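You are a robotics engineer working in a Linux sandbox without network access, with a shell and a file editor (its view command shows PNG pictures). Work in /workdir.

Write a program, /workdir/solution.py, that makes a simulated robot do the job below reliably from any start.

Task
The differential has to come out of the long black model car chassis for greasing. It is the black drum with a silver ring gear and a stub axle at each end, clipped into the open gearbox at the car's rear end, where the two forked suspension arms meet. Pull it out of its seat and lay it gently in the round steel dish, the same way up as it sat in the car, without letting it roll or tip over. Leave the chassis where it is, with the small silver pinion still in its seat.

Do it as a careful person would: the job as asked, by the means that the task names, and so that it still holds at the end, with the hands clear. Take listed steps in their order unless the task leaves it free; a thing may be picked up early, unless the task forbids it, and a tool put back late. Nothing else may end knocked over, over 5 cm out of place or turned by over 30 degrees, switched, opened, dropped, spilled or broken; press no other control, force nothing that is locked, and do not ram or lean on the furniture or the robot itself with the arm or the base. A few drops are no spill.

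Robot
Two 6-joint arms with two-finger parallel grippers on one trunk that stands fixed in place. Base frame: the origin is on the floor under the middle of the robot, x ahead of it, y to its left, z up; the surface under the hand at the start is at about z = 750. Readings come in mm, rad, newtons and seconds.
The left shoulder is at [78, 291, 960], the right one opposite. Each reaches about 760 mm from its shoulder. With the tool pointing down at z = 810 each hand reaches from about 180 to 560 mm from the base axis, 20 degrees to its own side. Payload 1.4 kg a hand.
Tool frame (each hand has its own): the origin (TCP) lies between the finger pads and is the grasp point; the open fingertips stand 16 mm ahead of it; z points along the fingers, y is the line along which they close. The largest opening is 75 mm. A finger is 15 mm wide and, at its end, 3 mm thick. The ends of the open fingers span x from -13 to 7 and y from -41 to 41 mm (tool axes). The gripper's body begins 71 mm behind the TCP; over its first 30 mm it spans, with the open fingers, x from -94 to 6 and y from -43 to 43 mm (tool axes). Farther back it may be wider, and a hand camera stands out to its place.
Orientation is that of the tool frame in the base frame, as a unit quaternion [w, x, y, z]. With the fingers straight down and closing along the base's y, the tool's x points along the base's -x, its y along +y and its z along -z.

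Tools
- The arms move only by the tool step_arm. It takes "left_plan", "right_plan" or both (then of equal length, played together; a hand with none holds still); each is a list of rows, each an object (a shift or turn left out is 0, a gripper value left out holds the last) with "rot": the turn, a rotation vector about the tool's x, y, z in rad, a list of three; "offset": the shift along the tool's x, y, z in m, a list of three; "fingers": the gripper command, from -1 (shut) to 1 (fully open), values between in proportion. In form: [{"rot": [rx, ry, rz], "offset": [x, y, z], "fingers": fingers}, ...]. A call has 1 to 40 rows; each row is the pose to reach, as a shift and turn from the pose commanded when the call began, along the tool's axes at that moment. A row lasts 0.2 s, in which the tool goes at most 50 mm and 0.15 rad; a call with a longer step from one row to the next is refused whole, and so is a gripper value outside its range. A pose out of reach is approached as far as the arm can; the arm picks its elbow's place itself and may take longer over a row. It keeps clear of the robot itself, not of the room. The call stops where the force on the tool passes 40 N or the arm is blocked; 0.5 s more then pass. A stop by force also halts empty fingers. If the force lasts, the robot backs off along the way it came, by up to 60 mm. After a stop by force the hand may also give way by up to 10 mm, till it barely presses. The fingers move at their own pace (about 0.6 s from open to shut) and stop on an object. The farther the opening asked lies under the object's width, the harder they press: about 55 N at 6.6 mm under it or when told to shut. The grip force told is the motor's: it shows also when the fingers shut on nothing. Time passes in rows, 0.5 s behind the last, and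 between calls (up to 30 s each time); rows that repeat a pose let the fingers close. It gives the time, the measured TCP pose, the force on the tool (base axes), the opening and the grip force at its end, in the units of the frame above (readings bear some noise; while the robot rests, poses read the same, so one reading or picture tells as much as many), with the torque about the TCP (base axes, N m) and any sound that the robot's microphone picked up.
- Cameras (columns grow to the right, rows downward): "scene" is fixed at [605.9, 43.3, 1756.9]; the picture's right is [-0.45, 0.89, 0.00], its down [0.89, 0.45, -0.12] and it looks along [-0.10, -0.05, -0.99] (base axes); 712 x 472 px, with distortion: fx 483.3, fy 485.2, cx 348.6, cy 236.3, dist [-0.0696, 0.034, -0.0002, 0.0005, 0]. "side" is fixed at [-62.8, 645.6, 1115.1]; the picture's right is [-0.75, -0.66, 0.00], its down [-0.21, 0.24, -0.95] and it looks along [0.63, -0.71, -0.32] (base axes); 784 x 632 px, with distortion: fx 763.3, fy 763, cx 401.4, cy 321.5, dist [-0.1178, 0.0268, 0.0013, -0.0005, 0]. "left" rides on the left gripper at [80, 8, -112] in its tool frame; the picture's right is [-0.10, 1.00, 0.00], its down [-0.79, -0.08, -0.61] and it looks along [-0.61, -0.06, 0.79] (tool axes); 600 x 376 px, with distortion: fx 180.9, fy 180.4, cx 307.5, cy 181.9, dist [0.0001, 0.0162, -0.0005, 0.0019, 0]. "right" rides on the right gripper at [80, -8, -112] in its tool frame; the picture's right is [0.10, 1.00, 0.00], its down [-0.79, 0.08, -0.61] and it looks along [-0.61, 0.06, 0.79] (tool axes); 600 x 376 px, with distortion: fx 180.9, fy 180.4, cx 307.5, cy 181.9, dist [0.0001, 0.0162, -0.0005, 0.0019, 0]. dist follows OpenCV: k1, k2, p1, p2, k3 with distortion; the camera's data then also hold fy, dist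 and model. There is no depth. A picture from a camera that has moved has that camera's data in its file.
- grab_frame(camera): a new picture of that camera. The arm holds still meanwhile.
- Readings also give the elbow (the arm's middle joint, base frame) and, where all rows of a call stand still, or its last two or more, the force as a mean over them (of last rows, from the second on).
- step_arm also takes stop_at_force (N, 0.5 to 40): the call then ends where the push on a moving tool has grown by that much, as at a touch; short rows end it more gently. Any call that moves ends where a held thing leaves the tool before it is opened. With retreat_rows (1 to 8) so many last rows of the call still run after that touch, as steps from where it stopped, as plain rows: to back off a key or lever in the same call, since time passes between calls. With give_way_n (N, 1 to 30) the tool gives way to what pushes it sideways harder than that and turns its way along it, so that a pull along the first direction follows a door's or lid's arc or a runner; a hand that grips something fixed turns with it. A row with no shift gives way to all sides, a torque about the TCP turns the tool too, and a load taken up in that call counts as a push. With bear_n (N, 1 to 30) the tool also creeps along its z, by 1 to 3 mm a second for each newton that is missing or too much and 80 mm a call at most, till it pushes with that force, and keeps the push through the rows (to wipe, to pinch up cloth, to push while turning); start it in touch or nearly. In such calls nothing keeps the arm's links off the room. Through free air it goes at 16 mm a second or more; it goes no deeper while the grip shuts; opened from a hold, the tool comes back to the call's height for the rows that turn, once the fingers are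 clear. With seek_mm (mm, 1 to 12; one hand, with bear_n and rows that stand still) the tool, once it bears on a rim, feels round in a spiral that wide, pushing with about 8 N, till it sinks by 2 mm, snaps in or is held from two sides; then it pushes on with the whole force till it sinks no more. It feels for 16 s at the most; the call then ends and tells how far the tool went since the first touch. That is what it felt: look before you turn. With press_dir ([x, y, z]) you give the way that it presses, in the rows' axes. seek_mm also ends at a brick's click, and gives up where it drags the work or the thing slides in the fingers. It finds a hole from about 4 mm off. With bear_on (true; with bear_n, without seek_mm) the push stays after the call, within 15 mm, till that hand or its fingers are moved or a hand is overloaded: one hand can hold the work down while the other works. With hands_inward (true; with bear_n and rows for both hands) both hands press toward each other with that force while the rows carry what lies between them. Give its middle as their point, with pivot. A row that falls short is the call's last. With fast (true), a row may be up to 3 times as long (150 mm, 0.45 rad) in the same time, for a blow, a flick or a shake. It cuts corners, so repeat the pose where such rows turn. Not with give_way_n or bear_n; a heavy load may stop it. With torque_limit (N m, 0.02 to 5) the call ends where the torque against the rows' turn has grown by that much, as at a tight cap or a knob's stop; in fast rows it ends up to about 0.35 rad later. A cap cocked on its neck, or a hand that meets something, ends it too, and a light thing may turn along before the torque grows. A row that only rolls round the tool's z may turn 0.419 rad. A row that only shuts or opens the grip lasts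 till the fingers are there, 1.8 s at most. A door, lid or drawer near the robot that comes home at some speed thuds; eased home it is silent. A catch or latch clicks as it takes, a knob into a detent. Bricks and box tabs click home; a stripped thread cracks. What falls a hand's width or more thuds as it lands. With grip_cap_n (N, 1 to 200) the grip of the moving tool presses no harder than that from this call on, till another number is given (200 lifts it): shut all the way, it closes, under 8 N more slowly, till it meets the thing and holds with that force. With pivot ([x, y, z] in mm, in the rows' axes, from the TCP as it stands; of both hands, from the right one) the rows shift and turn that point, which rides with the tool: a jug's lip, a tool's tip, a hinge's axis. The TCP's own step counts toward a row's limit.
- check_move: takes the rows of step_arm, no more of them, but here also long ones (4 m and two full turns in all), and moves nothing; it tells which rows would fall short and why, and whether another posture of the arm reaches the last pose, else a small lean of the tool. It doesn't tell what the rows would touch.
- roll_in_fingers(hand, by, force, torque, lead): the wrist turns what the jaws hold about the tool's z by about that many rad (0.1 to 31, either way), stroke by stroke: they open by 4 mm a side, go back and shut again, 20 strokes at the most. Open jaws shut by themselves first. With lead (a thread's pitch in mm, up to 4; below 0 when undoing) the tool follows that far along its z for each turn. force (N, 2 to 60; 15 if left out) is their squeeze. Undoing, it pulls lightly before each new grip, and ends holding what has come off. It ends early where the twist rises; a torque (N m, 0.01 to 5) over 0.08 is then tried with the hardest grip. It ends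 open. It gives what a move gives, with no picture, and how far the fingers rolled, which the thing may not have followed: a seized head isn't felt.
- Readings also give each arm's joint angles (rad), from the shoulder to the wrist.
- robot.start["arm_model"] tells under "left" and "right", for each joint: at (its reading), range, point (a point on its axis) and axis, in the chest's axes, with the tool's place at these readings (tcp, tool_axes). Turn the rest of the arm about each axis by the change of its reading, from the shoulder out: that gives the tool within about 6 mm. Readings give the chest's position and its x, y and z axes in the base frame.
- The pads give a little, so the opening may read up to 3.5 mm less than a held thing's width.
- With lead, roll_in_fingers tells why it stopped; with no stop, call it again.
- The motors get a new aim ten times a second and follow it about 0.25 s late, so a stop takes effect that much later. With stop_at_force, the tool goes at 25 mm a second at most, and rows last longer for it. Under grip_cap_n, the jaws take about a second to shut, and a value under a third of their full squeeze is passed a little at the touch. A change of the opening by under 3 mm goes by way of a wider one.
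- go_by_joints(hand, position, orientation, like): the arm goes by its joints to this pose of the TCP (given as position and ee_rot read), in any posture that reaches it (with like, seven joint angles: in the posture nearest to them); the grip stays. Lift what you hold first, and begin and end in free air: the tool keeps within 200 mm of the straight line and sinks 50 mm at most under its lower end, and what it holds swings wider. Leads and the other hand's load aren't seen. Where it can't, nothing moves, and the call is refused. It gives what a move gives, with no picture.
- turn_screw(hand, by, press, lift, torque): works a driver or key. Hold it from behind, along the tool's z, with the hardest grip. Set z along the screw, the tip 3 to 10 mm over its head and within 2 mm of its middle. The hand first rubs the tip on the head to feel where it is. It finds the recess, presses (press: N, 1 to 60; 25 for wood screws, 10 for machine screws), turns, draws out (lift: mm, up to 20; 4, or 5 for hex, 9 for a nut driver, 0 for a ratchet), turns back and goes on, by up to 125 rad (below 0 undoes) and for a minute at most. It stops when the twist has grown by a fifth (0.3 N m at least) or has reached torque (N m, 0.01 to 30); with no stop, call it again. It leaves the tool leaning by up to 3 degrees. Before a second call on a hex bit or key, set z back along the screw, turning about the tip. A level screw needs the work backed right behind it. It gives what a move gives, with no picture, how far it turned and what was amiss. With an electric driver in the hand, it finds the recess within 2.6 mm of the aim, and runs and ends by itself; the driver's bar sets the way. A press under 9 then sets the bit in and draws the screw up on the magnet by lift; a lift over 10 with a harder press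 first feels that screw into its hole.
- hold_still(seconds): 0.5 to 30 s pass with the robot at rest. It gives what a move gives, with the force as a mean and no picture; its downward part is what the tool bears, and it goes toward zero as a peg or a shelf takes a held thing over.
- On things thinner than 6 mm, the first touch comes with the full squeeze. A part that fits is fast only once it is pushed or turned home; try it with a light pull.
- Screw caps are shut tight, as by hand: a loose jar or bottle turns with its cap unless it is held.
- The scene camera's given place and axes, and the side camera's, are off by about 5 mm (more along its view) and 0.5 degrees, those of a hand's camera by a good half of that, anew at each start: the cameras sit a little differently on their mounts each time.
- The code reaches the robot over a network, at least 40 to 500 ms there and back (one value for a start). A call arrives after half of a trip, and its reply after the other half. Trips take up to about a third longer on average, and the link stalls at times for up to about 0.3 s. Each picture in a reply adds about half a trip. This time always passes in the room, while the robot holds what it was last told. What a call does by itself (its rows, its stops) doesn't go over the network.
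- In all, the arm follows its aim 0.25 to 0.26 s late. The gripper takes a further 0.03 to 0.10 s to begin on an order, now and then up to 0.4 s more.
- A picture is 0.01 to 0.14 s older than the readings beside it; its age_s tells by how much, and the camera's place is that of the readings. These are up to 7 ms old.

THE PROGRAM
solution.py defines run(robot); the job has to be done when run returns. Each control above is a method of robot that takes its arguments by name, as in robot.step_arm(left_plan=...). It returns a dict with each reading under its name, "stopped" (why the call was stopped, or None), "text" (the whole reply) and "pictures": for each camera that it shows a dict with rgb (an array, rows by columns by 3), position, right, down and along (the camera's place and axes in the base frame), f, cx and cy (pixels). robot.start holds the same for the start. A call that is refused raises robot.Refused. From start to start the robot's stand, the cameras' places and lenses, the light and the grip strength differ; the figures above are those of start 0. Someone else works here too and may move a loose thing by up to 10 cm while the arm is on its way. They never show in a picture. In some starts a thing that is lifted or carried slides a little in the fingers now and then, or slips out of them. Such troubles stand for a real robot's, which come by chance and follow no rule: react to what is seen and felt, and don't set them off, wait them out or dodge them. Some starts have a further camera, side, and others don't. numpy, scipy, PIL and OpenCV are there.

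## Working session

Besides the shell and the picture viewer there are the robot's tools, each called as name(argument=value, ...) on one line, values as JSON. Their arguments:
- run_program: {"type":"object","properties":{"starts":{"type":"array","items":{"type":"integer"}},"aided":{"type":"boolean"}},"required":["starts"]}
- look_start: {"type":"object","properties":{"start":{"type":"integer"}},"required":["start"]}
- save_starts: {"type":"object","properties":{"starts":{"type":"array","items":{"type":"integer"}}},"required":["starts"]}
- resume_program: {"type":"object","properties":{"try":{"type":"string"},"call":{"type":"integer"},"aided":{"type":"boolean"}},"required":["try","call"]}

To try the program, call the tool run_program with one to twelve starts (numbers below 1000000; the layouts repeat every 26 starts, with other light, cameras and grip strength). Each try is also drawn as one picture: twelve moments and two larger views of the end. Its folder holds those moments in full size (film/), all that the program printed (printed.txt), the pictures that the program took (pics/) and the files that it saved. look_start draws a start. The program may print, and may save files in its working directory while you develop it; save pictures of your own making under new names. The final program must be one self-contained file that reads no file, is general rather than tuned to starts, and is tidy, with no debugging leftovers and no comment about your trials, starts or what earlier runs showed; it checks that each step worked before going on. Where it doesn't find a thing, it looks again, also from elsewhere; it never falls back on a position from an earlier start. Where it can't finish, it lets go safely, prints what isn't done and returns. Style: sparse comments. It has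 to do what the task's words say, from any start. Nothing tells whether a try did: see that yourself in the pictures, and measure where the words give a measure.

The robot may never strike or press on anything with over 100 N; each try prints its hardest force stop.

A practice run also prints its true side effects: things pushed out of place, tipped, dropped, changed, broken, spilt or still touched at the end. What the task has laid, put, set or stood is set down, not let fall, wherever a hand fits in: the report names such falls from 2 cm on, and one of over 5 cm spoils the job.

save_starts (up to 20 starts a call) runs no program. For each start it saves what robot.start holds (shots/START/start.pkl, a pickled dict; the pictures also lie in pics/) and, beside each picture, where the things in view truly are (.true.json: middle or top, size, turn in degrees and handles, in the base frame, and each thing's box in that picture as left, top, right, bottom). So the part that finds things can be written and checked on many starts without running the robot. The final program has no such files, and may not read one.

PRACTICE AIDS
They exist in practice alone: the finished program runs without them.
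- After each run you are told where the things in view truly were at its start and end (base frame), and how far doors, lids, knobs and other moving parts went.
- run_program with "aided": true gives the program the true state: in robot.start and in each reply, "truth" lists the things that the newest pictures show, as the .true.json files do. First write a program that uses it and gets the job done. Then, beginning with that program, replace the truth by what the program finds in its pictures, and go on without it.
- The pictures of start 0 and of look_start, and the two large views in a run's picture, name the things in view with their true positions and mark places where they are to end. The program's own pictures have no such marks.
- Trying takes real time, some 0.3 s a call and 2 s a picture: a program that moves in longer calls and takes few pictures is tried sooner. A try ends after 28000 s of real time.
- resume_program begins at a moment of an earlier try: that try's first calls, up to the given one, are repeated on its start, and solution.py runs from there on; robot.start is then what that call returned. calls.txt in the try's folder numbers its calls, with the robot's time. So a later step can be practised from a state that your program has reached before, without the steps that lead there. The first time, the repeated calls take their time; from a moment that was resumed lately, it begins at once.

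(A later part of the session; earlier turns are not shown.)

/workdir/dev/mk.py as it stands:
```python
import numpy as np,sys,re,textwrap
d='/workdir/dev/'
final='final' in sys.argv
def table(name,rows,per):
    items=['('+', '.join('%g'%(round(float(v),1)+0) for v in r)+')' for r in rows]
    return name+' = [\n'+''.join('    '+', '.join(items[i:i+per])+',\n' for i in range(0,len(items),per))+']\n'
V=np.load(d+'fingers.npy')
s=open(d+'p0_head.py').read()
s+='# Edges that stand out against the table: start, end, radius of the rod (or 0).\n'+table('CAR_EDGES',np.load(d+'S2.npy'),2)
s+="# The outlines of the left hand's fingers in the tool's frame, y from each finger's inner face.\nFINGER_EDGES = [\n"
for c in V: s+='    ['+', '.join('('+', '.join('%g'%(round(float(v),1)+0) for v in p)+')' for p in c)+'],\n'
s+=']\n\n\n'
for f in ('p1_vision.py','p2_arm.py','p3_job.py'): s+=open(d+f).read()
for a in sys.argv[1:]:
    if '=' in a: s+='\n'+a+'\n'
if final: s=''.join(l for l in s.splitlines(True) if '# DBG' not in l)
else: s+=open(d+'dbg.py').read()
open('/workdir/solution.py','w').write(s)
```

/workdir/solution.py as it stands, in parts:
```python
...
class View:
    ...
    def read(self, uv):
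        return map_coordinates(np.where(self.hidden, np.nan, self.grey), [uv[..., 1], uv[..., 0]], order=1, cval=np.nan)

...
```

```bash
cd /workdir/dev; cat p3_job.py; cat dbg.py
```

```text
PARK = {'left': shift(290, 330, 880) @ turn('z', 70) @ DOWN, 'right': shift(270, -200, 880) @ turn('z', -60) @ DOWN}
# Tool poses in the frame of the differential: the left hand grips the axle's ends, the right one
# presses its shut fingers on the block behind the gearbox.
GRIP = turn('y', -20) @ DOWN @ shift(-1, 0, -9)
HOLD = shift(-35, -2, 5) @ turn('z', 31) @ turn('y', -58) @ turn('z', -88) @ DOWN @ shift(0, 0, -FINGERTIP)
WAIT = shift(-35, -90, 35) @ HOLD
GRIP_GAP = 69
PULL = (1, 0, 4)  # a little forward, as the soft wrist drifts back
# Where a loose differential can be taken across its axle: place along it, opening, merit.
CROSS_GRIPS = [(6, 47, 3), (24, 26, 2), (-6, 34, 1), (-24, 24, 0)]
DISH_LEANS, TABLE_LEANS = (4, 36), (-20, 36)  # how far the hand may lean back as it puts the differential down
# In the dish it lies on its ring gear and the far stub axle, so it is put down partly tilted.
LAY = shift(0, 3, 0) @ turn('x', 9)
# Lying so, it rolls like a cone: by about this many degrees for each that its axle swings.
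ROLL_PER_YAW = -2.7


class Job:
    """Each step gives the next one, or None when the job is done."""

    def __init__(self, robot):
        self.robot = robot
        self.left, self.right = Arm(robot, 'left'), Arm(robot, 'right')
        self.troubles = self.misses = 0
        self.held = None  # the left tool in the differential's frame, while that is carried
        self.loose = None  # the differential's last known frame, once it has been pulled at
        self.roll_known = True
        self.skew = np.eye(4)

    def do(self):
        self.get_ready()
        step = self.pull_out
        for _ in range(60):
            try:
                step = step()
            except (Trouble, self.robot.Refused) as trouble:
                self.troubles += 1
                if self.troubles > 11:
                    raise
                print(f'Trying again, as {trouble}.')
                note('TROUBLE', trouble, truth=1)  # DBG
                step = self.recover
            if step is None:
                return
        raise Trouble('the differential does not come to lie upright')

    def recover(self):
        self.draw_back()
        if self.held is None:
            return self.pull_out if self.loose is None else self.find_loose
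        self.carry(self.clearing, self.best_lay(TABLE_LEANS))
        self.find_dish()
        return self.put_down()

    def get_ready(self):
        for arm in (self.left, self.right):
            arm.move(PARK[arm.side], gap=OPEN)
            for offset in ((40, 0, 0), (0, -40, -20), (0, 40, -20)):
                if arm.calibrate():
                    break
                arm.move(shift(*offset) @ PARK[arm.side])
        self.park()

    def park(self):
        for arm in (self.left, self.right):
            if apart(arm.aim, PARK[arm.side]) > 1:
                arm.move(PARK[arm.side])

    def fixed_view(self, camera='scene'):
        return View(self.robot.grab_frame(camera=camera)['pictures'][camera])

    def views(self):
        for camera in ('scene', 'side'):
            if camera in self.robot.start['pictures']:
                yield self.fixed_view(camera)
        back = self.left.aim
        for y in (260, 100):
            self.left.move(shift(330, y, 900) @ turn('y', -5) @ DOWN, 15)
            view = self.left.look()
            self.left.move(back, 15)
            yield view

    def survey(self, search, name):
        for view in self.views():
            found = search(view)
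            if found is not None:
                note('found', name, SCORE, fmt(found))  # DBG
                return found
        raise Trouble(f'no camera finds the {name}')

    def align(self, seat):
        self.skew = pose(seat[:3, :3] @ self.chassis[:3, :3].T, seat[:3, 3] - self.chassis[:3, 3])

    def as_seen(self, frame):
        """A frame from the fixed cameras, roughly as the left hand sees it."""
        return pose(self.skew[:3, :3] @ frame[:3, :3], frame[:3, 3] + self.skew[:3, 3])

    def find_dish(self):
        middle = shift(430, 150, RIM_HEIGHT)
        self.dish = self.survey(lambda view: search_dish(view, middle, 330), 'dish')

    def home_in(self, see, frame, target, stages):
        """Brings the left hand down on a target in stages, each until it is seen to be over it."""
        left, stalled = self.left, 0
        for height, slack in stages:
            for tries in range(7):
                goal, before = frame @ shift(0, 0, height) @ target(), left.pose[2, 3]
                left.steer(goal, 15 if height > 20 else 4)
                lack = left.pose[2, 3] - goal[2, 3]
                stalled = stalled + lack if lack > max(0.6 * (before - goal[2, 3]), 0) else 0
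                if stalled > 14:
                    raise Trouble('something is in the way of the left hand')
                frame = see(frame)
                off = (inv(frame) @ left.pose @ inv(target()))[:3, 3]
                if norm(off[:2] * [0.7, 1]) < slack * (1 + tries / 5) and off[2] - height < 2 + height / 3:
                    break
            else:
                raise Trouble('the left hand does not settle on its place')
        return frame

    def pull_out(self):
        left, right = self.left, self.right
        if self.loose is None:
            self.before = self.fixed_view()
        self.find_dish()
        self.clearing = self.survey(search_clearing, 'room on the table')
        self.chassis = rough = self.survey(search_chassis, 'chassis')
        higher = 12 * (self.troubles % 3)

        right.move(rough @ shift(-10, -20, 90 + higher) @ HOLD, gap=0)
        block = right.find_chassis(rough)
        for height in (55, 25):
            right.steer(block @ shift(0, -5, height) @ HOLD)
            block = right.see_chassis(block)
        right.steer(block @ WAIT, 25)

        left.move(rough @ shift(0, 0, 77 + higher) @ GRIP, gap=GRIP_GAP)
        seat = left.find_chassis(rough)
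        self.align(seat)
        seat = self.home_in(left.see_chassis, seat, lambda: GRIP, ((47, 6), (26, 2.5), (17, 1.5), (8, 2), (0, 1.8)))
        left.clasp(ALONG_AXLE)
        seat = left.see_chassis(seat)
        held = inv(seat) @ left.pose
        note('GRIP', left.gap, fmt(held @ inv(GRIP)))  # DBG

        if self.chassis_moved(10, 4):
            raise Trouble('the chassis has been moved')
        block, touch = self.hold_chassis(block)
        self.loose = seat
        seat = self.unclip(seat, held)
        self.held = held
        right.move(block @ shift(0, -30, 0) @ WAIT, via=[(touch, 5), (shift(-10, -10, 18) @ touch, 6)])
        left.steer(seat @ shift(0, 0, 35) @ held, 6)
        self.align(left.see_chassis(seat))
        return self.put_down()

    def chassis_moved(self, distance, angle):
        was, now = self.chassis, search_chassis(self.fixed_view())
        note('again', SCORE['car'], fmt(inv(was) @ now) if now is not None else None)  # DBG
        if now is None:
            return False
        return apart(was, now) > distance or abs(yaw_of(inv(was) @ now)) > angle

    def hold_chassis(self, block):
        """Presses the chassis down with the right hand; gives its frame, and the aim of the first touch."""
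        right = self.right
        for place in ((-15, -20, 16), (0, 0, 8)):
            right.steer(block @ shift(*place) @ HOLD)
            block = right.see_chassis(block)
        right.steer(block @ shift(0, 0, -5) @ HOLD, 3)
        touch = right.aim
        right.play([touch @ right.flex([0, 0, -force]) for force in (1, 2, 3, 4, 5, 6, 6)])
        off = (inv(block) @ right.pose @ inv(HOLD))[:3, 3]
        note('PRESS', off.round(1))  # DBG
        if norm(off[:2]) > 12 or off[2] < -18:
            raise Trouble('the right hand has missed the block')
        return block, touch

    def unclip(self, seat, held):
        left = self.left
        gripped, low = left.aim, left.pose[2, 3]
        try:
            for _ in range(12):
                left.move(shift(*seat[:3, :3] @ PULL) @ left.aim, 2)
                note('pull', round(left.pose[2, 3] - low, 1))  # DBG
                if left.pose[2, 3] > low + 5:
                    break
            else:
                raise Trouble('the differential does not come out')
            left.steer(seat @ shift(0, 0, 20) @ held, 4)
            seat = left.see_chassis(seat)
            if not left.holds() or (inv(seat) @ left.pose @ inv(held))[2, 3] < 8:
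                raise Trouble('the differential has not come out')
        except Trouble:
            if left.holds():
                left.move(gripped, 2)
            raise
        return seat

    def see_dish(self, guess):
        """The dish's frame; also follows the differential, should it slide in the fingers."""
        left = self.left
        if not left.holds():
            raise Trouble('the differential has slipped out')
        view = left.look()
        carried = self.carried()
        seen, score = fit_differential(view, carried, (2, 1, 2, 1, 1))
        if score > 0.3:
            slide, ray = seen[:3, 3] - carried[:3, 3], unit(carried[:3, 3] - view.T[:3, 3])
            self.held = inv(shift(*(slide - ray * (slide @ ray))) @ carried) @ left.pose
        view.hide(apply(inv(left.mount) @ inv(self.held), list(product((-8, 8), (-31, 31), (-8, 8)))))
        return left.see_dish(view, guess)

    def best_lay(self, leans):
        """The pose nearest to upright in which the hand can put the differential down."""
        for rise, roll in product((0, -10, 10, -20, 20, -35, 35), sorted(range(-180, 180, 3), key=abs)):
            lay = LAY @ turn('x', rise) @ turn('y', roll)
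            x, y, z = np.degrees(np.arcsin(np.clip((lay @ self.held)[2, :3], -1, 1)))
            if leans[0] < -x < leans[1] and abs(y) < 12 and z < 0:
                return lay
        raise Trouble('the differential sits askew in the fingers')

    def put_down(self):
        """The step that fits the present grip: into the dish only if it ends upright there."""
        sure = self.roll_known and self.left.widths == ALONG_AXLE
        return self.lay_down if sure and abs(roll_of(self.best_lay(DISH_LEANS))) < 7 else self.set_aside

    def carried(self):
        return self.left.pose @ inv(self.held)

    def carry(self, place, lay):
        """Carries the differential low over a place; gives that place's frame, turned so that the arm reaches."""
        left, height = self.left, self.as_seen(self.dish)[2, 3] + 31
        for yaw in (0, -30, 30, 180, 150, 210, -60, 60, 120, 240):
            frame = self.as_seen(place) @ turn('z', yaw)
            target = frame @ lay @ self.held
            if abs(yaw_of(target)) < 105 and left.reaches(shift(0, 0, 42) @ target, shift(-12, 0, -20) @ target):
                break
        else:
            raise Trouble('the place to put the differential is out of reach')
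        note('yaw', yaw, roll_of(lay))  # DBG
        self.leave_car()
        if place is self.clearing and apart(frame, self.carried()) < 40:
            height = frame[2, 3] + 16
        self.lift(height)
        left.steer(shift(0, 0, height - frame[2, 3]) @ target, 9)
        return frame

    def leave_car(self):
        """Takes the differential the shortest way off the car, which is backward."""
        left, seat = self.left, self.as_seen(self.chassis)
        for back, height in ((82, 35), (95, 19)):
            x, y, _ = (inv(seat) @ self.carried())[:3, 3]
            if x > 5 - back and y < 110:
                self.lift(seat[2, 3] + height)
                left.steer(shift(*apply(seat, (-back, y, height)) - self.carried()[:3, 3]) @ left.pose, 9)

    def lift(self, height):
        for _ in range(2):
            lack = height - self.carried()[2, 3]
            if lack > 3:
                self.left.rise(lack, 6)

    def let_go(self):
        """Opens the fingers and draws them away, on the side that the differential does not tip to."""
        left = self.left
        self.loose, self.held = self.carried(), None
        left.grip(min(left.gap + 16, OPEN))
        left.move(shift(*(-3 * self.loose[:3, 1] + (0, 0, 14))) @ left.aim, 3)
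        left.rise(40)

    def see_laid(self, view):
        seen, score = fit_differential(view, self.loose @ turn('x', 8), (8, 8, 5, 25, 2))
        if score < 0.3:
            raise Trouble('the differential is not where it was laid')
        self.came_to_rest(seen)

    def lay_down(self):
        left, lay = self.left, self.best_lay(DISH_LEANS)
        dish = self.see_dish(self.carry(self.dish, lay))
        dish = self.home_in(self.see_dish, dish, lambda: lay @ self.held, ((28, 6), (14, 3), (6, 3)))
        left.touch_down((dish @ lay @ self.held)[2, 3])
        dish = self.see_dish(dish)
        laid = inv(dish) @ self.carried()
        note('laid', fmt(laid), truth=1)  # DBG
        if norm(laid[:2, 3]) > 16 or laid[2, 3] > 8:
            raise Trouble("the differential has not come down on the dish's floor")
        self.let_go()

        view = left.look()
        dish = left.see_dish(view, dish)
        self.see_laid(view)
        inside = (inv(dish) @ self.loose)[:3, 3]
        if norm(inside[:2]) > 25 or inside[2] > 8 or abs(roll_of(self.loose)) > 36:
            raise Trouble('the differential has rolled away')
        left.rise(30)
        self.park()
        return self.check_chassis

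    def came_to_rest(self, frame):
        """Reckons how far the differential has rolled since it was let go."""
        rolled = ROLL_PER_YAW * wrap(yaw_of(frame) - yaw_of(self.loose))
        self.loose = frame @ turn('y', roll_of(self.loose) + rolled)
        note('rest', fmt(frame), 'rolled', rolled, roll_of(self.loose), truth=1)  # DBG

    def follow(self, frame, view=None, slack=4):
        seen, score = fit_differential(view or self.left.look(), frame, (slack, slack, slack, 4, 0.7))
        if score < 0.05:
            raise Trouble('the left camera has lost the differential')
        self.loose = seen @ turn('y', roll_of(self.loose))
        return seen

    def look_over(self, place, yaw):
        """The differential's frame and likeness, as the left hand sees them from above a place."""
        x, y, _ = apply(inv(self.chassis), place)
        guess = self.as_seen(shift(*place) @ shift(0, 0, 20 * (abs(x) < 70 and abs(y) < 35)))
        for lean in (0, 15, 30, 45):
            above = shift(*guess[:3, 3]) @ turn('z', yaw) @ shift(lean, 0, 75 + 10 * (self.troubles % 2))
            if self.left.reaches(above @ turn('y', -lean) @ DOWN):
                self.left.move(above @ turn('y', -lean) @ DOWN, gap=OPEN)
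                return fit_differential(self.left.look(), guess, (16, 16, 12, 180, 25))
        return None, 0

    def find_loose(self):
        """Looks for the differential where the scene has changed since the start."""
        self.robot.hold_still(seconds=2)
        view, last = self.fixed_view(), np.r_[self.loose[:2, 3] - self.skew[:2, 3], LYING_HEIGHT + 5]
        places = search_changes(self.before, view, shift(*last))
        note('changes', np.round(places).tolist(), SCORE['heat'], truth=1)  # DBG
        self.find_dish()
        best = (None, 0.12)
        for yaw, place in product((0, -50), places + [last]):
            if best[1] < 0.4:
                best = max(best, self.look_over(place, yaw), key=lambda f: f[1])
        off = None if best[0] is None else inv(self.as_seen(self.chassis)) @ best[0]
        self.roll_known = False
        if off is not None and (norm(off[:3, 3] * (1, 1, 0.5)) > 9 or off[1, 1] < np.cos(np.radians(10))):
            self.came_to_rest(best[0])
            return self.fetch
        if not gleams(view, self.chassis, GEAR):
            raise Trouble('the differential is not to be found')
        self.draw_back()
        return self.pull_out

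    def pick_up(self, grips, gap, widths):
        """Takes the loose differential with the first of these grips that the arm reaches."""
        left, frame = self.left, unrolled(self.loose)
        for spare, grip in product((25, 10), grips):
            target = frame @ grip
            if abs(yaw_of(target)) < 105 and left.reaches(shift(0, 0, 60) @ target, shift(-10, 0, -12) @ target, spare=spare):
                break
        else:
            raise Trouble('the differential lies out of reach')
        note('plan grip', fmt(target @ DOWN))  # DBG
        left.move(shift(0, 0, 65) @ target, gap=gap)
        frame = self.follow(frame, slack=14)
        frame = self.home_in(self.follow, frame, lambda: grip, ((40, 6), (22, 3), (10, 2.5)))
        goal = shift(0, 0, -1) @ frame @ grip
        for _ in range(2):
            left.steer(goal, 3)
            if left.pose[2, 3] > goal[2, 3] + 7.5:
                raise Trouble('something is in the way of the left hand')
            if left.force[2] > 6:
                left.rise(2)
                break
        note('PICK', fmt(inv(frame) @ left.pose @ inv(grip)), truth=1)  # DBG
        left.clasp(widths)
        note('clasped', left.gap, truth=1)  # DBG
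        self.held, self.misses = turn('y', -roll_of(self.loose)) @ grip, 0
        return self.put_down()

    def fetch(self):
        """Takes the differential across its axle, at the place with the most room around it."""
        frame, plumb = unrolled(self.loose), turn('x', -rise_of(self.loose))
        obstacles = apply(inv(frame) @ self.as_seen(self.chassis), OBSTACLES)

        def room(place):
            y, gap, merit = place
            fingers = list(product((-gap / 2 - 3, gap / 2 + 3), (-6, 0, 6), (-6, 2, 10, 18)))
            return min(norm(apply(shift(0, y, 0) @ plumb, fingers)[:, None] - obstacles, axis=2).min(), 14) + merit

        y, gap, _ = sorted(CROSS_GRIPS, key=room, reverse=True)[self.misses % len(CROSS_GRIPS)]
        note('fetch', y, [round(room(p)) for p in CROSS_GRIPS])  # DBG
        self.misses += 1
        sides = sorted((90, -90), key=lambda side: abs(wrap(yaw_of(frame) + side)))
        grips = [shift(0, y, 0) @ plumb @ turn('z', side) @ turn('y', -lean) @ DOWN @ shift(3, 0, -10)
                 for lean in (0, 14, -14, 25, -25) for side in sides]
        return self.pick_up(grips, gap, ACROSS_AXLE)

    def put_on_table(self):
        left, lay = self.left, self.best_lay(TABLE_LEANS)
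        target = self.carry(self.clearing, lay) @ lay @ self.held
        for _ in range(2):
            left.steer(shift(0, 0, 14) @ target, 6)
        left.touch_down(target[2, 3])
        note('aside', fmt(inv(target) @ left.pose), truth=1)  # DBG
        self.let_go()

    def set_aside(self):
        """Puts the differential on the bare table, as far toward upright as the wrist turns, and reads its roll."""
        self.put_on_table()
        left, sights = self.left, []
        above = shift(*self.loose[:3, 3]) @ turn('z', wrap(yaw_of(self.loose), 180)) @ shift(0, 0, 44)
        left.move(above @ DOWN, gap=OPEN)
        self.see_laid(left.look())
        for lean in (-15, -5, 6, 16, 25, 34):
            left.move(above @ shift(6 - lean, 0, 0) @ turn('y', -lean) @ DOWN, 20)
            view = left.look()
            sights.append(slot_light(view, self.follow(self.loose, view, 6)))
        roll, seen = fit_roll(sights, roll_of(self.loose))
        if seen or not self.roll_known:
            self.loose, self.roll_known = unrolled(self.loose) @ turn('y', roll), seen
        note('ROLL', roll, seen, truth=1)  # DBG
        note('sights', [(round(a), round(100 * np.nan_to_num(l, nan=-1))) for a, l in sights])  # DBG
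        return self.regrip

    def regrip(self):
        """Takes the axle's ends with the wrist leaning so that it has room to turn the differential upright."""
        flip = 180 * (abs(wrap(yaw_of(self.loose))) > 90)
        best = 20 - roll_of(self.loose) * (-1 if flip else 1)
        leans = sorted(range(-16, 33, 6), key=lambda lean: abs(lean - best))
        grips = [turn('z', flip) @ turn('y', -lean) @ DOWN @ shift(0, 0, -10) for lean in leans]
        return self.pick_up(grips, OPEN - 2, ALONG_AXLE)

    def draw_back(self):
        """Brings the hands clear after trouble."""
        left, right = self.left, self.right
        if apart(right.aim, PARK['right']) > 50:
            right.move(shift(-10, -15, 25) @ right.aim, 5)
            right.move(shift(-25, -75, 15) @ right.aim)
            right.move(PARK['right'])
        if self.held is not None:
            if left.holds():
                return self.lift(self.as_seen(self.dish)[2, 3] + 31)
            self.loose, self.held = self.carried(), None
        left.grip(max(left.gap, min(left.widths[1] + 6, GRIP_GAP)))
        left.rise(np.clip(SEAT_HEIGHT + 65 + self.skew[2, 3] - left.pose[2, 3], 0, 70), 8)
        self.park()

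    def check_chassis(self):
        view = self.fixed_view()
        seat = search_chassis(view)
        note('end', seat is not None and (apart(seat, self.chassis), gleams(view, seat, PINION), gleams(view, seat, GEAR), gleams(self.before, self.chassis, GEAR)), truth=1)  # DBG
        if seat is None or apart(seat, self.chassis) > 30:
            print('Not done: the chassis is not seen where it was.')
        elif not gleams(view, seat, PINION):
            print('Not done: the pinion is not seen in its seat.')
        else:
            print('The differential lies in the dish.')

    def give_up(self):
        """Puts down what is held and brings the hands clear."""
        with suppress(Trouble, self.robot.Refused):
            self.draw_back()
            if self.held is not None:
                self.put_on_table()
                self.park()


def run(robot):
    job = Job(robot)
    try:
        job.do()
    except (Trouble, robot.Refused) as trouble:
        print(f'Not done: the differential is not laid in the dish, as {trouble}.')
        job.give_up()


import pickle, builtins, sys
LOG = []
_out = open('notes.txt', 'w')
DROPS = globals().get('DROPS', [])
def fmt(T): return np.round(untwist(T) * ([57.3] * 3 + [1] * 3), 1).tolist()
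def true_diff(truth):
    g = [t for t in truth if t['name'] == 'crown gear']
    if not g: return None
    g = g[0]; y = -unit(np.array(g['axis'])); z = np.subtract(g['handles'][0], g['pivot']); z = unit(z - y * (z @ y))
    return pose(np.c_[np.cross(y, z), y, z], g['pivot'])
def note(*a, truth=0, **k):
    r = [e for e in LOG if e['kind'] in ('step_arm', 'hold_still')]
    t = [e for e in LOG if 'truth' in e.get('reply', {})]
    D = true_diff(t[-1]['reply']['truth']) if truth and t else None
    extra = '' if D is None else 'TRUE %s yaw %d rise %d roll %d' % (D[:3, 3].astype(int), yaw_of(D), np.degrees(np.arcsin(D[2, 1])), roll_of(D))
    a = tuple(str(x) if isinstance(x, Exception) else x for x in a)
    print(r[-1]['reply']['clock'] if r else 0, *[round(float(x), 2) if isinstance(x, (float, np.floating)) else x for x in a], extra, file=_out, flush=True)
    LOG.append(dict(kind='note', a=a, **k))
class Spy:
    def __init__(s, r): s.r = r; s.start = r.start; s.Refused = r.Refused; s.gap = 75; s.drops = [DROPS[int(r.start['left_position'][0] * 10 + r.start['right_position'][0] * 10) % len(DROPS)]] if DROPS else []; LOG.append(dict(kind='start', reply=r.start))
    def __getattr__(s, n):
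        def f(**k):
            drop = False
            if n == 'step_arm' and s.drops and 'left_plan' in k and abs(s.gap - 61) < 2:
                rows = k['left_plan']; w, x, y, z = s.q
                way = norm(Rotation.from_quat([x, y, z, w]).apply(rows[-1]['offset'])[:2]) * 1000
                if way > 18:
                    if s.drops[0] > way: s.drops[0] -= way
                    else:
                        drop = True; i = int(s.drops.pop(0) / way * (len(rows) - 1)); note('DROP at', i, 'of', len(rows))
                        k['left_plan'] = rows[:i] + [dict(x, fingers=0.85) for x in rows[i:i + 2]]
            r = getattr(s.r, n)(**k); LOG.append(dict(kind=n, args=k, reply=r))
            if n == 'step_arm':
                if drop: r['stopped'] = 'forced drop'
                s.gap = r['left_finger_gap']; s.q = r['left_ee_rot']
                odd = [l for l in r['text'].split('\n') if 'heard' in l or 'short' in l or 'reach' in l]
                if odd or r['stopped']: note('!!', odd, r['stopped'])
            return r
        return f
_run = run
def run(robot):
    try: _run(Spy(robot))
    finally:
        for e in LOG:
            if e['kind'] == 'step_arm': e['reply'] = dict(e['reply'], pictures={})
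        pickle.dump(LOG, open('log.pkl', 'wb'))
_fit = fit_differential
def fit_differential(view, guess, spread):
    T, score = _fit(view, guess, spread)
    note('diff', score, fmt(inv(unrolled(guess)) @ T), 'rise %d' % np.degrees(np.arcsin(T[2, 1])), T=inv(view.T) @ T, mount=None)
    return T, score
```

```bash
cd /workdir/dev; python3 mk.py && python3 -c "import ast;ast.parse(open('/workdir/solution.py').read())"; cat n.sh; cat summ.py | head -50
```

```text
for r in "$@"; do echo "== $r"; grep -v " car \| pull \| lower \| found \| dish 0" /workdir/runs/$r/notes.txt | sed -n '/DROP\|TROUBLE/,$p' | awk -v t=${T:-0.3} '!/ diff / || $3<t' | sed 's/the commanded pose is now the measured one//' | grep -v "plan grip\|sights\| !! \[\] forced\| !! \[\] stopped\| PICK " | sed "s,the left arm stopped in ,,; s,(left hand): the ,," | cut -c1-150; done
from vis import *
import sys,os,re
def key(p): return [int(x) for x in re.findall(r'\d+',os.path.basename(p))]
for d in sorted(sum((glob.glob('/workdir/runs/%s*'%a) for a in sys.argv[1:]),[]),key=key):
    L=pickle.load(open(d+'/log.pkl','rb')); ts=[e['reply']['truth'] for e in L if 'truth' in e.get('reply',{})]
    def lastof(n):
        for t in ts[::-1]:
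            if get(t,n): return get(t,n)[0]
    N=[e['a'] for e in L if e['kind']=='note']
    g=[a for a in N if a[0]=='GRIP']; df=[a for a in N if a[0]=='diff']
    o=os.path.basename(d)+' t=%d'%[e['reply']['clock'] for e in L if e['kind']=='step_arm'][-1]
    if g: o+=' grip %s'%g[0][2][3:]
    if ts:
        D,S,C=lastof('differential'),lastof('steel parts dish'),lastof('crown gear'); S0=get(ts[0],'steel parts dish')[0]
        o+=' diff-dish %s yaw %d tilt %d gear %.0f dishmoved %s'%(np.subtract(D['centre'],S['centre']).astype(int),D['yaw'],D['tilt'],C['now'],np.subtract(S['centre'],S0['centre']).astype(int)[:2])
    print(o,[a[1] for a in N if a[0]=='yaw'],'low',[(a[1].round(1).item(),a[2]) for a in N if a[0]=='lower'][-1:],'last',df and (int(df[-1][1]),df[-1][2][2:5]),open(d+'/printed.txt').read().strip()[:90])
```

run_program(starts=[46,47,48,49,50,51], aided=true)

```text
start 46: the program ran to its end; ended at 130 s after 78 calls; force stops 0; side effects: none; picture: runs/030_start46/film.png
truly, at the start (base frame, mm): model car chassis middle [642.0, 20.0, 766.0], turned -90.0 degrees; steel parts dish middle [330.0, 200.0, 760.0], turned -90.0 degrees; steel washer middle [348.0, 222.0, 755.0], turned -90.0 degrees; steel washer middle [327.0, 226.0, 755.0], turned -50.0 degrees; left suspension arm middle [453.0, 67.0, 777.0], turned to -0.0 degrees (shut 0.0, open 22.0); right suspension arm middle [452.0, -29.0, 779.0], turned to -0.0 degrees (shut 0.0, open 22.0); crown gear middle [456.0, 25.0, 782.0], turned to -0.0 degrees (shut 0.0, open 360.0); differential middle [456.0, 22.0, 782.0], turned -90.0 degrees; pinion shaft middle [481.0, 21.0, 782.0], turned to -0.0 degrees (shut 0.0, open 360.0); pinion in its bearings middle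 [482.0, 21.0, 782.0], turned -90.0 degrees; small screwdriver middle [536.0, 364.0, 758.0], turned 7.0 degrees; drive shaft middle [528.0, -340.0, 753.0], turned -94.0 degrees; wheel nut middle [465.0, -415.0, 780.0], turned -70.0 degrees; 2 mm black hex key middle [600.0, 125.0, 751.0], turned -102.0 degrees; drive shaft middle [550.0, -340.0, 753.0], turned -84.0 degrees; 3 mm silver hex key middle [512.0, 409.0, 751.0], turned -10.0 degrees
truly, at the end (base frame, mm): model car chassis middle [641.0, 21.0, 766.0], turned -90.0 degrees; steel parts dish middle [330.0, 200.0, 760.0], turned -90.0 degrees; steel washer middle [327.0, 226.0, 755.0], turned -50.0 degrees; crown gear middle [335.0, 203.0, 769.0], turned to 2.7 degrees (shut 0.0, open 360.0); steel washer middle [348.0, 222.0, 755.0], turned -90.0 degrees; differential middle [335.0, 200.0, 768.0], turned -91.0 degrees; small screwdriver middle [536.0, 364.0, 758.0], turned 7.0 degrees; 3 mm silver hex key middle [512.0, 409.0, 751.0], turned -10.0 degrees; right suspension arm middle [451.0, -27.0, 779.0], turned to -0.0 degrees (shut 0.0, open 22.0); hub carrier middle [468.0, -414.0, 766.0], turned -70.0 degrees; left suspension arm middle [452.0, 69.0, 777.0], turned to -0.0 degrees (shut 0.0, open 22.0); drive shaft middle [528.0, -340.0, 753.0], turned -94.0 degrees; pinion shaft middle [480.0, 22.0, 782.0], turned to 5.1 degrees (shut 0.0, open 360.0); pinion in its bearings middle [481.0, 22.0, 782.0], turned -90.0 degrees; drive shaft middle [550.0, -340.0, 753.0], turned -84.0 degrees; white cap middle [610.0, 311.0, 758.0], turned 39.0 degrees
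truly, parts that move: left suspension arm turns from 0 (shut) to 22 (open) degrees: -0 at the start, -0 to -0 on the way, -0 at the end; right suspension arm turns from 0 (shut) to 22 (open) degrees: -0 at the start, -0 to -0 on the way, -0 at the end; crown gear turns from 0 (shut) to 360 (open) degrees: -0 at the start, -0 to 2.7 on the way, 2.7 at the end; pinion shaft turns from 0 (shut) to 360 (open) degrees: -0 at the start, -0 to 5.1 on the way, 5.1 at the end; parts scale tare button slides from 0 (shut) to 2 (open) mm: -0 at the start, -0 to -0 on the way, -0 at the end
The differential lies in the dish.

start 47: the program ran to its end; ended at 94 s after 76 calls; force stops 0; side effects: none; picture: runs/030_start47/film.png
truly, at the start (base frame, mm): model car chassis middle [642.0, 20.0, 766.0], turned -90.0 degrees; steel parts dish middle [330.0, 200.0, 760.0], turned -90.0 degrees; steel washer middle [327.0, 226.0, 755.0], turned -50.0 degrees; left suspension arm middle [453.0, 67.0, 777.0], turned to -0.0 degrees (shut 0.0, open 22.0); steel washer middle [348.0, 222.0, 755.0], turned -90.0 degrees; crown gear middle [456.0, 25.0, 782.0], turned to -0.0 degrees (shut 0.0, open 360.0); differential middle [456.0, 22.0, 782.0], turned -90.0 degrees; pinion shaft middle [481.0, 21.0, 782.0], turned to -0.0 degrees (shut 0.0, open 360.0); pinion in its bearings middle [482.0, 21.0, 782.0], turned -90.0 degrees; right suspension arm middle [452.0, -29.0, 779.0], turned to -0.0 degrees (shut 0.0, open 22.0); 2 mm black hex key middle [600.0, 125.0, 751.0], turned -102.0 degrees; small screwdriver middle [536.0, 364.0, 758.0], turned 7.0 degrees; 3 mm silver hex key middle [512.0, 409.0, 751.0], turned -10.0 degrees; white cap middle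 [610.0, 311.0, 758.0], turned 39.0 degrees; thread lock tube middle [629.0, 288.0, 756.0], turned 39.0 degrees
truly, at the end (base frame, mm): model car chassis middle [642.0, 20.0, 766.0], turned -90.0 degrees; steel parts dish middle [330.0, 200.0, 760.0], turned -90.0 degrees; steel washer middle [327.0, 226.0, 755.0], turned -50.0 degrees; crown gear middle [334.0, 203.0, 769.0], turned to 1.1 degrees (shut 0.0, open 360.0); steel washer middle [348.0, 222.0, 755.0], turned -90.0 degrees; differential middle [334.0, 200.0, 768.0], turned -90.0 degrees; small screwdriver middle [536.0, 364.0, 758.0], turned 7.0 degrees; 3 mm silver hex key middle [512.0, 409.0, 751.0], turned -10.0 degrees; right suspension arm middle [451.0, -27.0, 779.0], turned to -0.0 degrees (shut 0.0, open 22.0); hub carrier middle [468.0, -414.0, 766.0], turned -70.0 degrees; pinion shaft middle [481.0, 22.0, 782.0], turned to -0.7 degrees (shut 0.0, open 360.0); pinion in its bearings middle [482.0, 22.0, 782.0], turned -90.0 degrees; drive shaft middle [528.0, -340.0, 753.0], turned -94.0 degrees; left suspension arm middle [453.0, 68.0, 777.0], turned to -0.0 degrees (shut 0.0, open 22.0); parts scale tare button middle [479.0, 595.0, 769.0], slid to -0.0 (shut 0.0, open 2.0); white cap middle [610.0, 311.0, 758.0], turned 39.0 degrees
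truly, parts that move: left suspension arm turns from 0 (shut) to 22 (open) degrees: -0 at the start, -0 to -0 on the way, -0 at the end; crown gear turns from 0 (shut) to 360 (open) degrees: -0 at the start, -0.2 to 1.1 on the way, 1.1 at the end; pinion shaft turns from 0 (shut) to 360 (open) degrees: -0 at the start, -0.7 to -0 on the way, -0.7 at the end; right suspension arm turns from 0 (shut) to 22 (open) degrees: -0 at the start, -0 to -0 on the way, -0 at the end; parts scale tare button slides from 0 (shut) to 2 (open) mm: -0 at the start, -0 to -0 on the way, -0 at the end
The differential lies in the dish.

start 48: the program ran to its end; ended at 112 s after 75 calls; force stops 0; side effects: none; picture: runs/030_start48/film.png
truly, at the start (base frame, mm): model car chassis middle [642.0, 20.0, 766.0], turned -90.0 degrees; steel parts dish middle [330.0, 200.0, 760.0], turned -90.0 degrees; steel washer middle [327.0, 226.0, 755.0], turned -50.0 degrees; steel washer middle [348.0, 222.0, 755.0], turned -90.0 degrees; right suspension arm middle [452.0, -29.0, 779.0], turned to -0.0 degrees (shut 0.0, open 22.0); left suspension arm middle [453.0, 67.0, 777.0], turned to -0.0 degrees (shut 0.0, open 22.0); crown gear middle [456.0, 25.0, 782.0], turned to -0.0 degrees (shut 0.0, open 360.0); pinion shaft middle [481.0, 21.0, 782.0], turned to -0.0 degrees (shut 0.0, open 360.0); pinion in its bearings middle [482.0, 21.0, 782.0], turned -90.0 degrees; drive shaft middle [528.0, -340.0, 753.0], turned -94.0 degrees; wheel nut middle [465.0, -415.0, 780.0], turned -70.0 degrees; drive shaft middle [550.0, -340.0, 753.0], turned -84.0 degrees; hub carrier middle [468.0, -414.0, 766.0], turned -70.0 degrees; wheel nut middle [465.0, -460.0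, 780.0], turned -120.0 degrees; small screwdriver middle [536.0, 364.0, 758.0], turned 7.0 degrees; 2 mm black hex key middle [600.0, 125.0, 751.0], turned -102.0 degrees
truly, at the end (base frame, mm): model car chassis middle [641.0, 21.0, 766.0], turned -90.0 degrees; steel parts dish middle [330.0, 200.0, 760.0], turned -90.0 degrees; steel washer middle [327.0, 226.0, 755.0], turned -50.0 degrees; crown gear middle [335.0, 203.0, 769.0], turned to -0.7 degrees (shut 0.0, open 360.0); differential middle [335.0, 200.0, 768.0], turned -92.0 degrees; small screwdriver middle [536.0, 364.0, 758.0], turned 7.0 degrees; 3 mm silver hex key middle [512.0, 409.0, 751.0], turned -10.0 degrees; right suspension arm middle [451.0, -27.0, 779.0], turned to -0.0 degrees (shut 0.0, open 22.0); wheel nut middle [465.0, -415.0, 780.0], turned -70.0 degrees; hub carrier middle [468.0, -414.0, 766.0], turned -70.0 degrees; left suspension arm middle [452.0, 68.0, 777.0], turned to -0.0 degrees (shut 0.0, open 22.0); drive shaft middle [528.0, -340.0, 753.0], turned -94.0 degrees; pinion shaft middle [480.0, 22.0, 782.0], turned to 12.5 degrees (shut 0.0, open 360.0); pinion in its bearings middle [481.0, 22.0, 782.0], turned -90.0 degrees; drive shaft middle [550.0, -340.0, 753.0], turned -84.0 degrees; white cap middle [610.0, 311.0, 758.0], turned 39.0 degrees
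truly, parts that move: right suspension arm turns from 0 (shut) to 22 (open) degrees: -0 at the start, -0 to -0 on the way, -0 at the end; left suspension arm turns from 0 (shut) to 22 (open) degrees: -0 at the start, -0 to -0 on the way, -0 at the end; crown gear turns from 0 (shut) to 360 (open) degrees: -0 at the start, -0.7 to -0 on the way, -0.7 at the end; pinion shaft turns from 0 (shut) to 360 (open) degrees: -0 at the start, -0.2 to 12.5 on the way, 12.5 at the end; parts scale tare button slides from 0 (shut) to 2 (open) mm: -0 at the start, -0 to -0 on the way, -0 at the end
The differential lies in the dish.

start 49: the program ran to its end; ended at 90 s after 71 calls; force stops 0; side effects: none; picture: runs/030_start49/film.png
truly, at the start (base frame, mm): model car chassis middle [642.0, 20.0, 766.0], turned -90.0 degrees; steel parts dish middle [330.0, 200.0, 760.0], turned -90.0 degrees; steel washer middle [348.0, 222.0, 755.0], turned -90.0 degrees; steel washer middle [327.0, 226.0, 755.0], turned -50.0 degrees; left suspension arm middle [453.0, 67.0, 777.0], turned to -0.0 degrees (shut 0.0, open 22.0); crown gear middle [456.0, 25.0, 782.0], turned to -0.0 degrees (shut 0.0, open 360.0); right suspension arm middle [452.0, -29.0, 779.0], turned to -0.0 degrees (shut 0.0, open 22.0); differential middle [456.0, 22.0, 782.0], turned -90.0 degrees; pinion shaft middle [481.0, 21.0, 782.0], turned to -0.0 degrees (shut 0.0, open 360.0); pinion in its bearings middle [482.0, 21.0, 782.0], turned -90.0 degrees; 2 mm black hex key middle [600.0, 125.0, 751.0], turned -102.0 degrees; small screwdriver middle [536.0, 364.0, 758.0], turned 7.0 degrees; drive shaft middle [528.0, -340.0, 753.0], turned -94.0 degrees; wheel nut middle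 [465.0, -415.0, 780.0], turned -70.0 degrees; drive shaft middle [550.0, -340.0, 753.0], turned -84.0 degrees; hub carrier middle [468.0, -414.0, 766.0], turned -70.0 degrees
truly, at the end (base frame, mm): model car chassis middle [642.0, 20.0, 766.0], turned -90.0 degrees; steel parts dish middle [330.0, 200.0, 760.0], turned -90.0 degrees; steel washer middle [327.0, 226.0, 755.0], turned -50.0 degrees; crown gear middle [333.0, 204.0, 769.0], turned to 2.6 degrees (shut 0.0, open 360.0); steel washer middle [348.0, 222.0, 755.0], turned -90.0 degrees; differential middle [333.0, 201.0, 768.0], turned -90.0 degrees; small screwdriver middle [536.0, 364.0, 758.0], turned 7.0 degrees; 3 mm silver hex key middle [512.0, 409.0, 751.0], turned -10.0 degrees; right suspension arm middle [452.0, -29.0, 779.0], turned to -0.0 degrees (shut 0.0, open 22.0); wheel nut middle [465.0, -415.0, 780.0], turned -70.0 degrees; pinion shaft middle [481.0, 20.0, 782.0], turned to 0.1 degrees (shut 0.0, open 360.0); pinion in its bearings middle [482.0, 20.0, 782.0], turned -90.0 degrees; hub carrier middle [468.0, -414.0, 766.0], turned -70.0 degrees; left suspension arm middle [453.0, 66.0, 777.0], turned to -0.0 degrees (shut 0.0, open 22.0); drive shaft middle [528.0, -340.0, 753.0], turned -94.0 degrees; white cap middle [610.0, 311.0, 758.0], turned 39.0 degrees
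truly, parts that move: left suspension arm turns from 0 (shut) to 22 (open) degrees: -0 at the start, -0 to -0 on the way, -0 at the end; crown gear turns from 0 (shut) to 360 (open) degrees: -0 at the start, -0.3 to 2.6 on the way, 2.6 at the end; right suspension arm turns from 0 (shut) to 22 (open) degrees: -0 at the start, -0 to -0 on the way, -0 at the end; pinion shaft turns from 0 (shut) to 360 (open) degrees: -0 at the start, -0.1 to 0.2 on the way, 0.1 at the end; parts scale tare button slides from 0 (shut) to 2 (open) mm: -0 at the start, -0 to -0 on the way, -0 at the end
The differential lies in the dish.

start 50: the program ran to its end; ended at 92 s after 74 calls; force stops 0; side effects: none; picture: runs/030_start50/film.png
truly, at the start (base frame, mm): model car chassis middle [642.0, 20.0, 766.0], turned -90.0 degrees; steel parts dish middle [330.0, 200.0, 760.0], turned -90.0 degrees; steel washer middle [348.0, 222.0, 755.0], turned -90.0 degrees; steel washer middle [327.0, 226.0, 755.0], turned -50.0 degrees; left suspension arm middle [453.0, 67.0, 777.0], turned to -0.0 degrees (shut 0.0, open 22.0); crown gear middle [456.0, 25.0, 782.0], turned to -0.0 degrees (shut 0.0, open 360.0); differential middle [456.0, 22.0, 782.0], turned -90.0 degrees; pinion shaft middle [481.0, 21.0, 782.0], turned to -0.0 degrees (shut 0.0, open 360.0); pinion in its bearings middle [482.0, 21.0, 782.0], turned -90.0 degrees; small screwdriver middle [536.0, 364.0, 758.0], turned 7.0 degrees; right suspension arm middle [452.0, -29.0, 779.0], turned to -0.0 degrees (shut 0.0, open 22.0); 2 mm black hex key middle [600.0, 125.0, 751.0], turned -102.0 degrees; 3 mm silver hex key middle [512.0, 409.0, 751.0], turned -10.0 degrees; white cap middle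 [610.0, 311.0, 758.0], turned 39.0 degrees; thread lock tube middle [629.0, 288.0, 756.0], turned 39.0 degrees; cocktail stick middle [673.0, 292.0, 751.0], turned -18.0 degrees
truly, at the end (base frame, mm): model car chassis middle [642.0, 19.0, 766.0], turned -90.0 degrees; steel parts dish middle [330.0, 200.0, 760.0], turned -90.0 degrees; steel washer middle [327.0, 226.0, 755.0], turned -50.0 degrees; crown gear middle [333.0, 203.0, 769.0], turned to 5.2 degrees (shut 0.0, open 360.0); steel washer middle [348.0, 222.0, 755.0], turned -90.0 degrees; differential middle [333.0, 200.0, 768.0], turned -89.0 degrees; small screwdriver middle [536.0, 364.0, 758.0], turned 7.0 degrees; 3 mm silver hex key middle [512.0, 409.0, 751.0], turned -10.0 degrees; right suspension arm middle [452.0, -30.0, 779.0], turned to -0.0 degrees (shut 0.0, open 22.0); hub carrier middle [468.0, -414.0, 766.0], turned -70.0 degrees; drive shaft middle [528.0, -340.0, 753.0], turned -94.0 degrees; pinion shaft middle [481.0, 20.0, 782.0], turned to -0.4 degrees (shut 0.0, open 360.0); pinion in its bearings middle [482.0, 20.0, 782.0], turned -90.0 degrees; left suspension arm middle [453.0, 66.0, 777.0], turned to -0.0 degrees (shut 0.0, open 22.0); drive shaft middle [550.0, -340.0, 753.0], turned -84.0 degrees; parts scale tare button middle [479.0, 595.0, 769.0], slid to -0.0 (shut 0.0, open 2.0)
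truly, parts that move: left suspension arm turns from 0 (shut) to 22 (open) degrees: -0 at the start, -0 to -0 on the way, -0 at the end; crown gear turns from 0 (shut) to 360 (open) degrees: -0 at the start, -0 to 5.2 on the way, 5.2 at the end; pinion shaft turns from 0 (shut) to 360 (open) degrees: -0 at the start, -0.4 to 0.1 on the way, -0.4 at the end; right suspension arm turns from 0 (shut) to 22 (open) degrees: -0 at the start, -0 to -0 on the way, -0 at the end; parts scale tare button slides from 0 (shut) to 2 (open) mm: -0 at the start, -0 to -0 on the way, -0 at the end
The differential lies in the dish.

start 51: the program ran to its end; ended at 117 s after 80 calls; force stops 0; side effects: none; picture: runs/030_start51/film.png
truly, at the start (base frame, mm): model car chassis middle [642.0, 20.0, 766.0], turned -90.0 degrees; steel parts dish middle [330.0, 200.0, 760.0], turned -90.0 degrees; steel washer middle [348.0, 222.0, 755.0], turned -90.0 degrees; left suspension arm middle [453.0, 67.0, 777.0], turned to -0.0 degrees (shut 0.0, open 22.0); steel washer middle [327.0, 226.0, 755.0], turned -50.0 degrees; crown gear middle [456.0, 25.0, 782.0], turned to -0.0 degrees (shut 0.0, open 360.0); right suspension arm middle [452.0, -29.0, 779.0], turned to -0.0 degrees (shut 0.0, open 22.0); differential middle [456.0, 22.0, 782.0], turned -90.0 degrees; pinion shaft middle [481.0, 21.0, 782.0], turned to -0.0 degrees (shut 0.0, open 360.0); pinion in its bearings middle [482.0, 21.0, 782.0], turned -90.0 degrees; 2 mm black hex key middle [600.0, 125.0, 751.0], turned -102.0 degrees; small screwdriver middle [536.0, 364.0, 758.0], turned 7.0 degrees; white cap middle [610.0, 311.0, 758.0], turned 39.0 degrees; 3 mm silver hex key middle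 [512.0, 409.0, 751.0], turned -10.0 degrees; thread lock tube middle [629.0, 288.0, 756.0], turned 39.0 degrees; drive shaft middle [528.0, -340.0, 753.0], turned -94.0 degrees
truly, at the end (base frame, mm): model car chassis middle [641.0, 22.0, 766.0], turned -90.0 degrees; steel parts dish middle [330.0, 200.0, 760.0], turned -90.0 degrees; steel washer middle [327.0, 226.0, 755.0], turned -50.0 degrees; crown gear middle [333.0, 203.0, 769.0], turned to -0.9 degrees (shut 0.0, open 360.0); steel washer middle [348.0, 222.0, 755.0], turned -90.0 degrees; differential middle [333.0, 201.0, 768.0], turned -91.0 degrees; small screwdriver middle [536.0, 364.0, 758.0], turned 7.0 degrees; 3 mm silver hex key middle [512.0, 409.0, 751.0], turned -10.0 degrees; right suspension arm middle [450.0, -26.0, 779.0], turned to -0.0 degrees (shut 0.0, open 22.0); hub carrier middle [468.0, -414.0, 766.0], turned -70.0 degrees; drive shaft middle [528.0, -340.0, 753.0], turned -94.0 degrees; left suspension arm middle [451.0, 70.0, 777.0], turned to -0.0 degrees (shut 0.0, open 22.0); pinion shaft middle [480.0, 23.0, 782.0], turned to 10.5 degrees (shut 0.0, open 360.0); pinion in its bearings middle [481.0, 23.0, 782.0], turned -90.0 degrees; drive shaft middle [550.0, -340.0, 753.0], turned -84.0 degrees; white cap middle [610.0, 311.0, 758.0], turned 39.0 degrees
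truly, parts that move: left suspension arm turns from 0 (shut) to 22 (open) degrees: -0 at the start, -0 to -0 on the way, -0 at the end; crown gear turns from 0 (shut) to 360 (open) degrees: -0 at the start, -0.9 to -0 on the way, -0.9 at the end; right suspension arm turns from 0 (shut) to 22 (open) degrees: -0 at the start, -0 to -0 on the way, -0 at the end; pinion shaft turns from 0 (shut) to 360 (open) degrees: -0 at the start, -0.1 to 10.5 on the way, 10.5 at the end; parts scale tare button slides from 0 (shut) to 2 (open) mm: -0 at the start, -0 to -0 on the way, -0 at the end
The differential lies in the dish.
```

View /workdir/runs/030_start51/film.png

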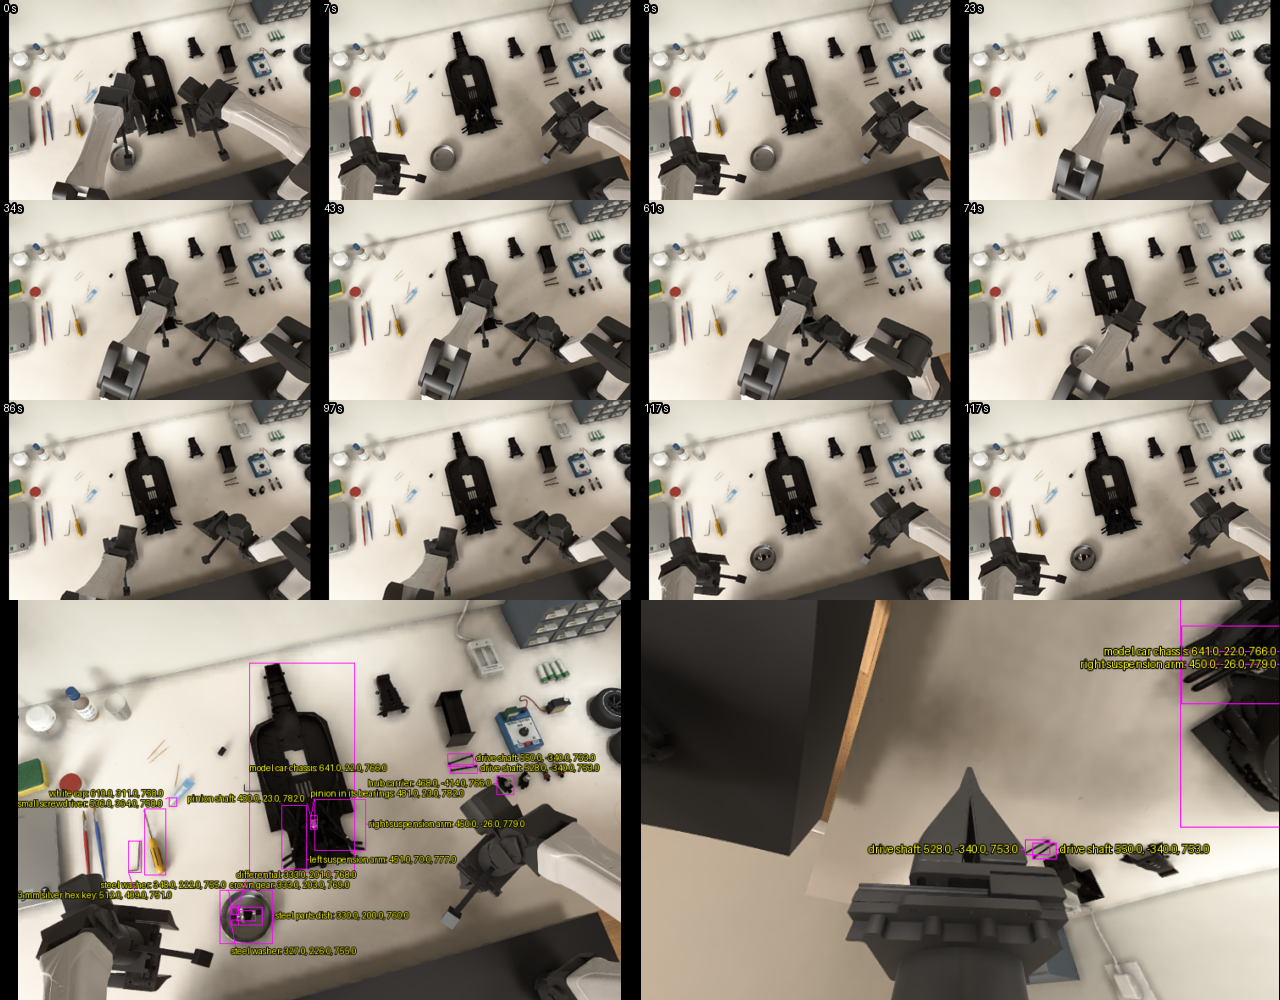

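```bash
cd /workdir; bash dev/r.sh dev/summ.py 030 2>&1 | cut -c1-260; cat dev/r.sh; cat dev/ed.py
```

```text
python3.13: can't open file '/workdir/dev/dev/summ.py': [Errno 2] No such file or directory
cd /workdir/dev; PYTHONPATH=/workdir/dev:$PYTHONPATH python3 "$@"
class F:
    def __init__(s,n): s.n=n; s.s=open('/workdir/dev/'+n).read()
    def __enter__(s): return s
    def __exit__(s,*a):
        if a[0] is None: open('/workdir/dev/'+s.n,'w').write(s.s)
    def rep(s,a,b):
        assert s.s.count(a)==1,(s.s.count(a),a)
        s.s=s.s.replace(a,b)
    def span(s,a,b,t):
        i=s.s.index(a); j=s.s.index(b,i) if b else len(s.s); s.s=s.s[:i]+t+s.s[j:]
```

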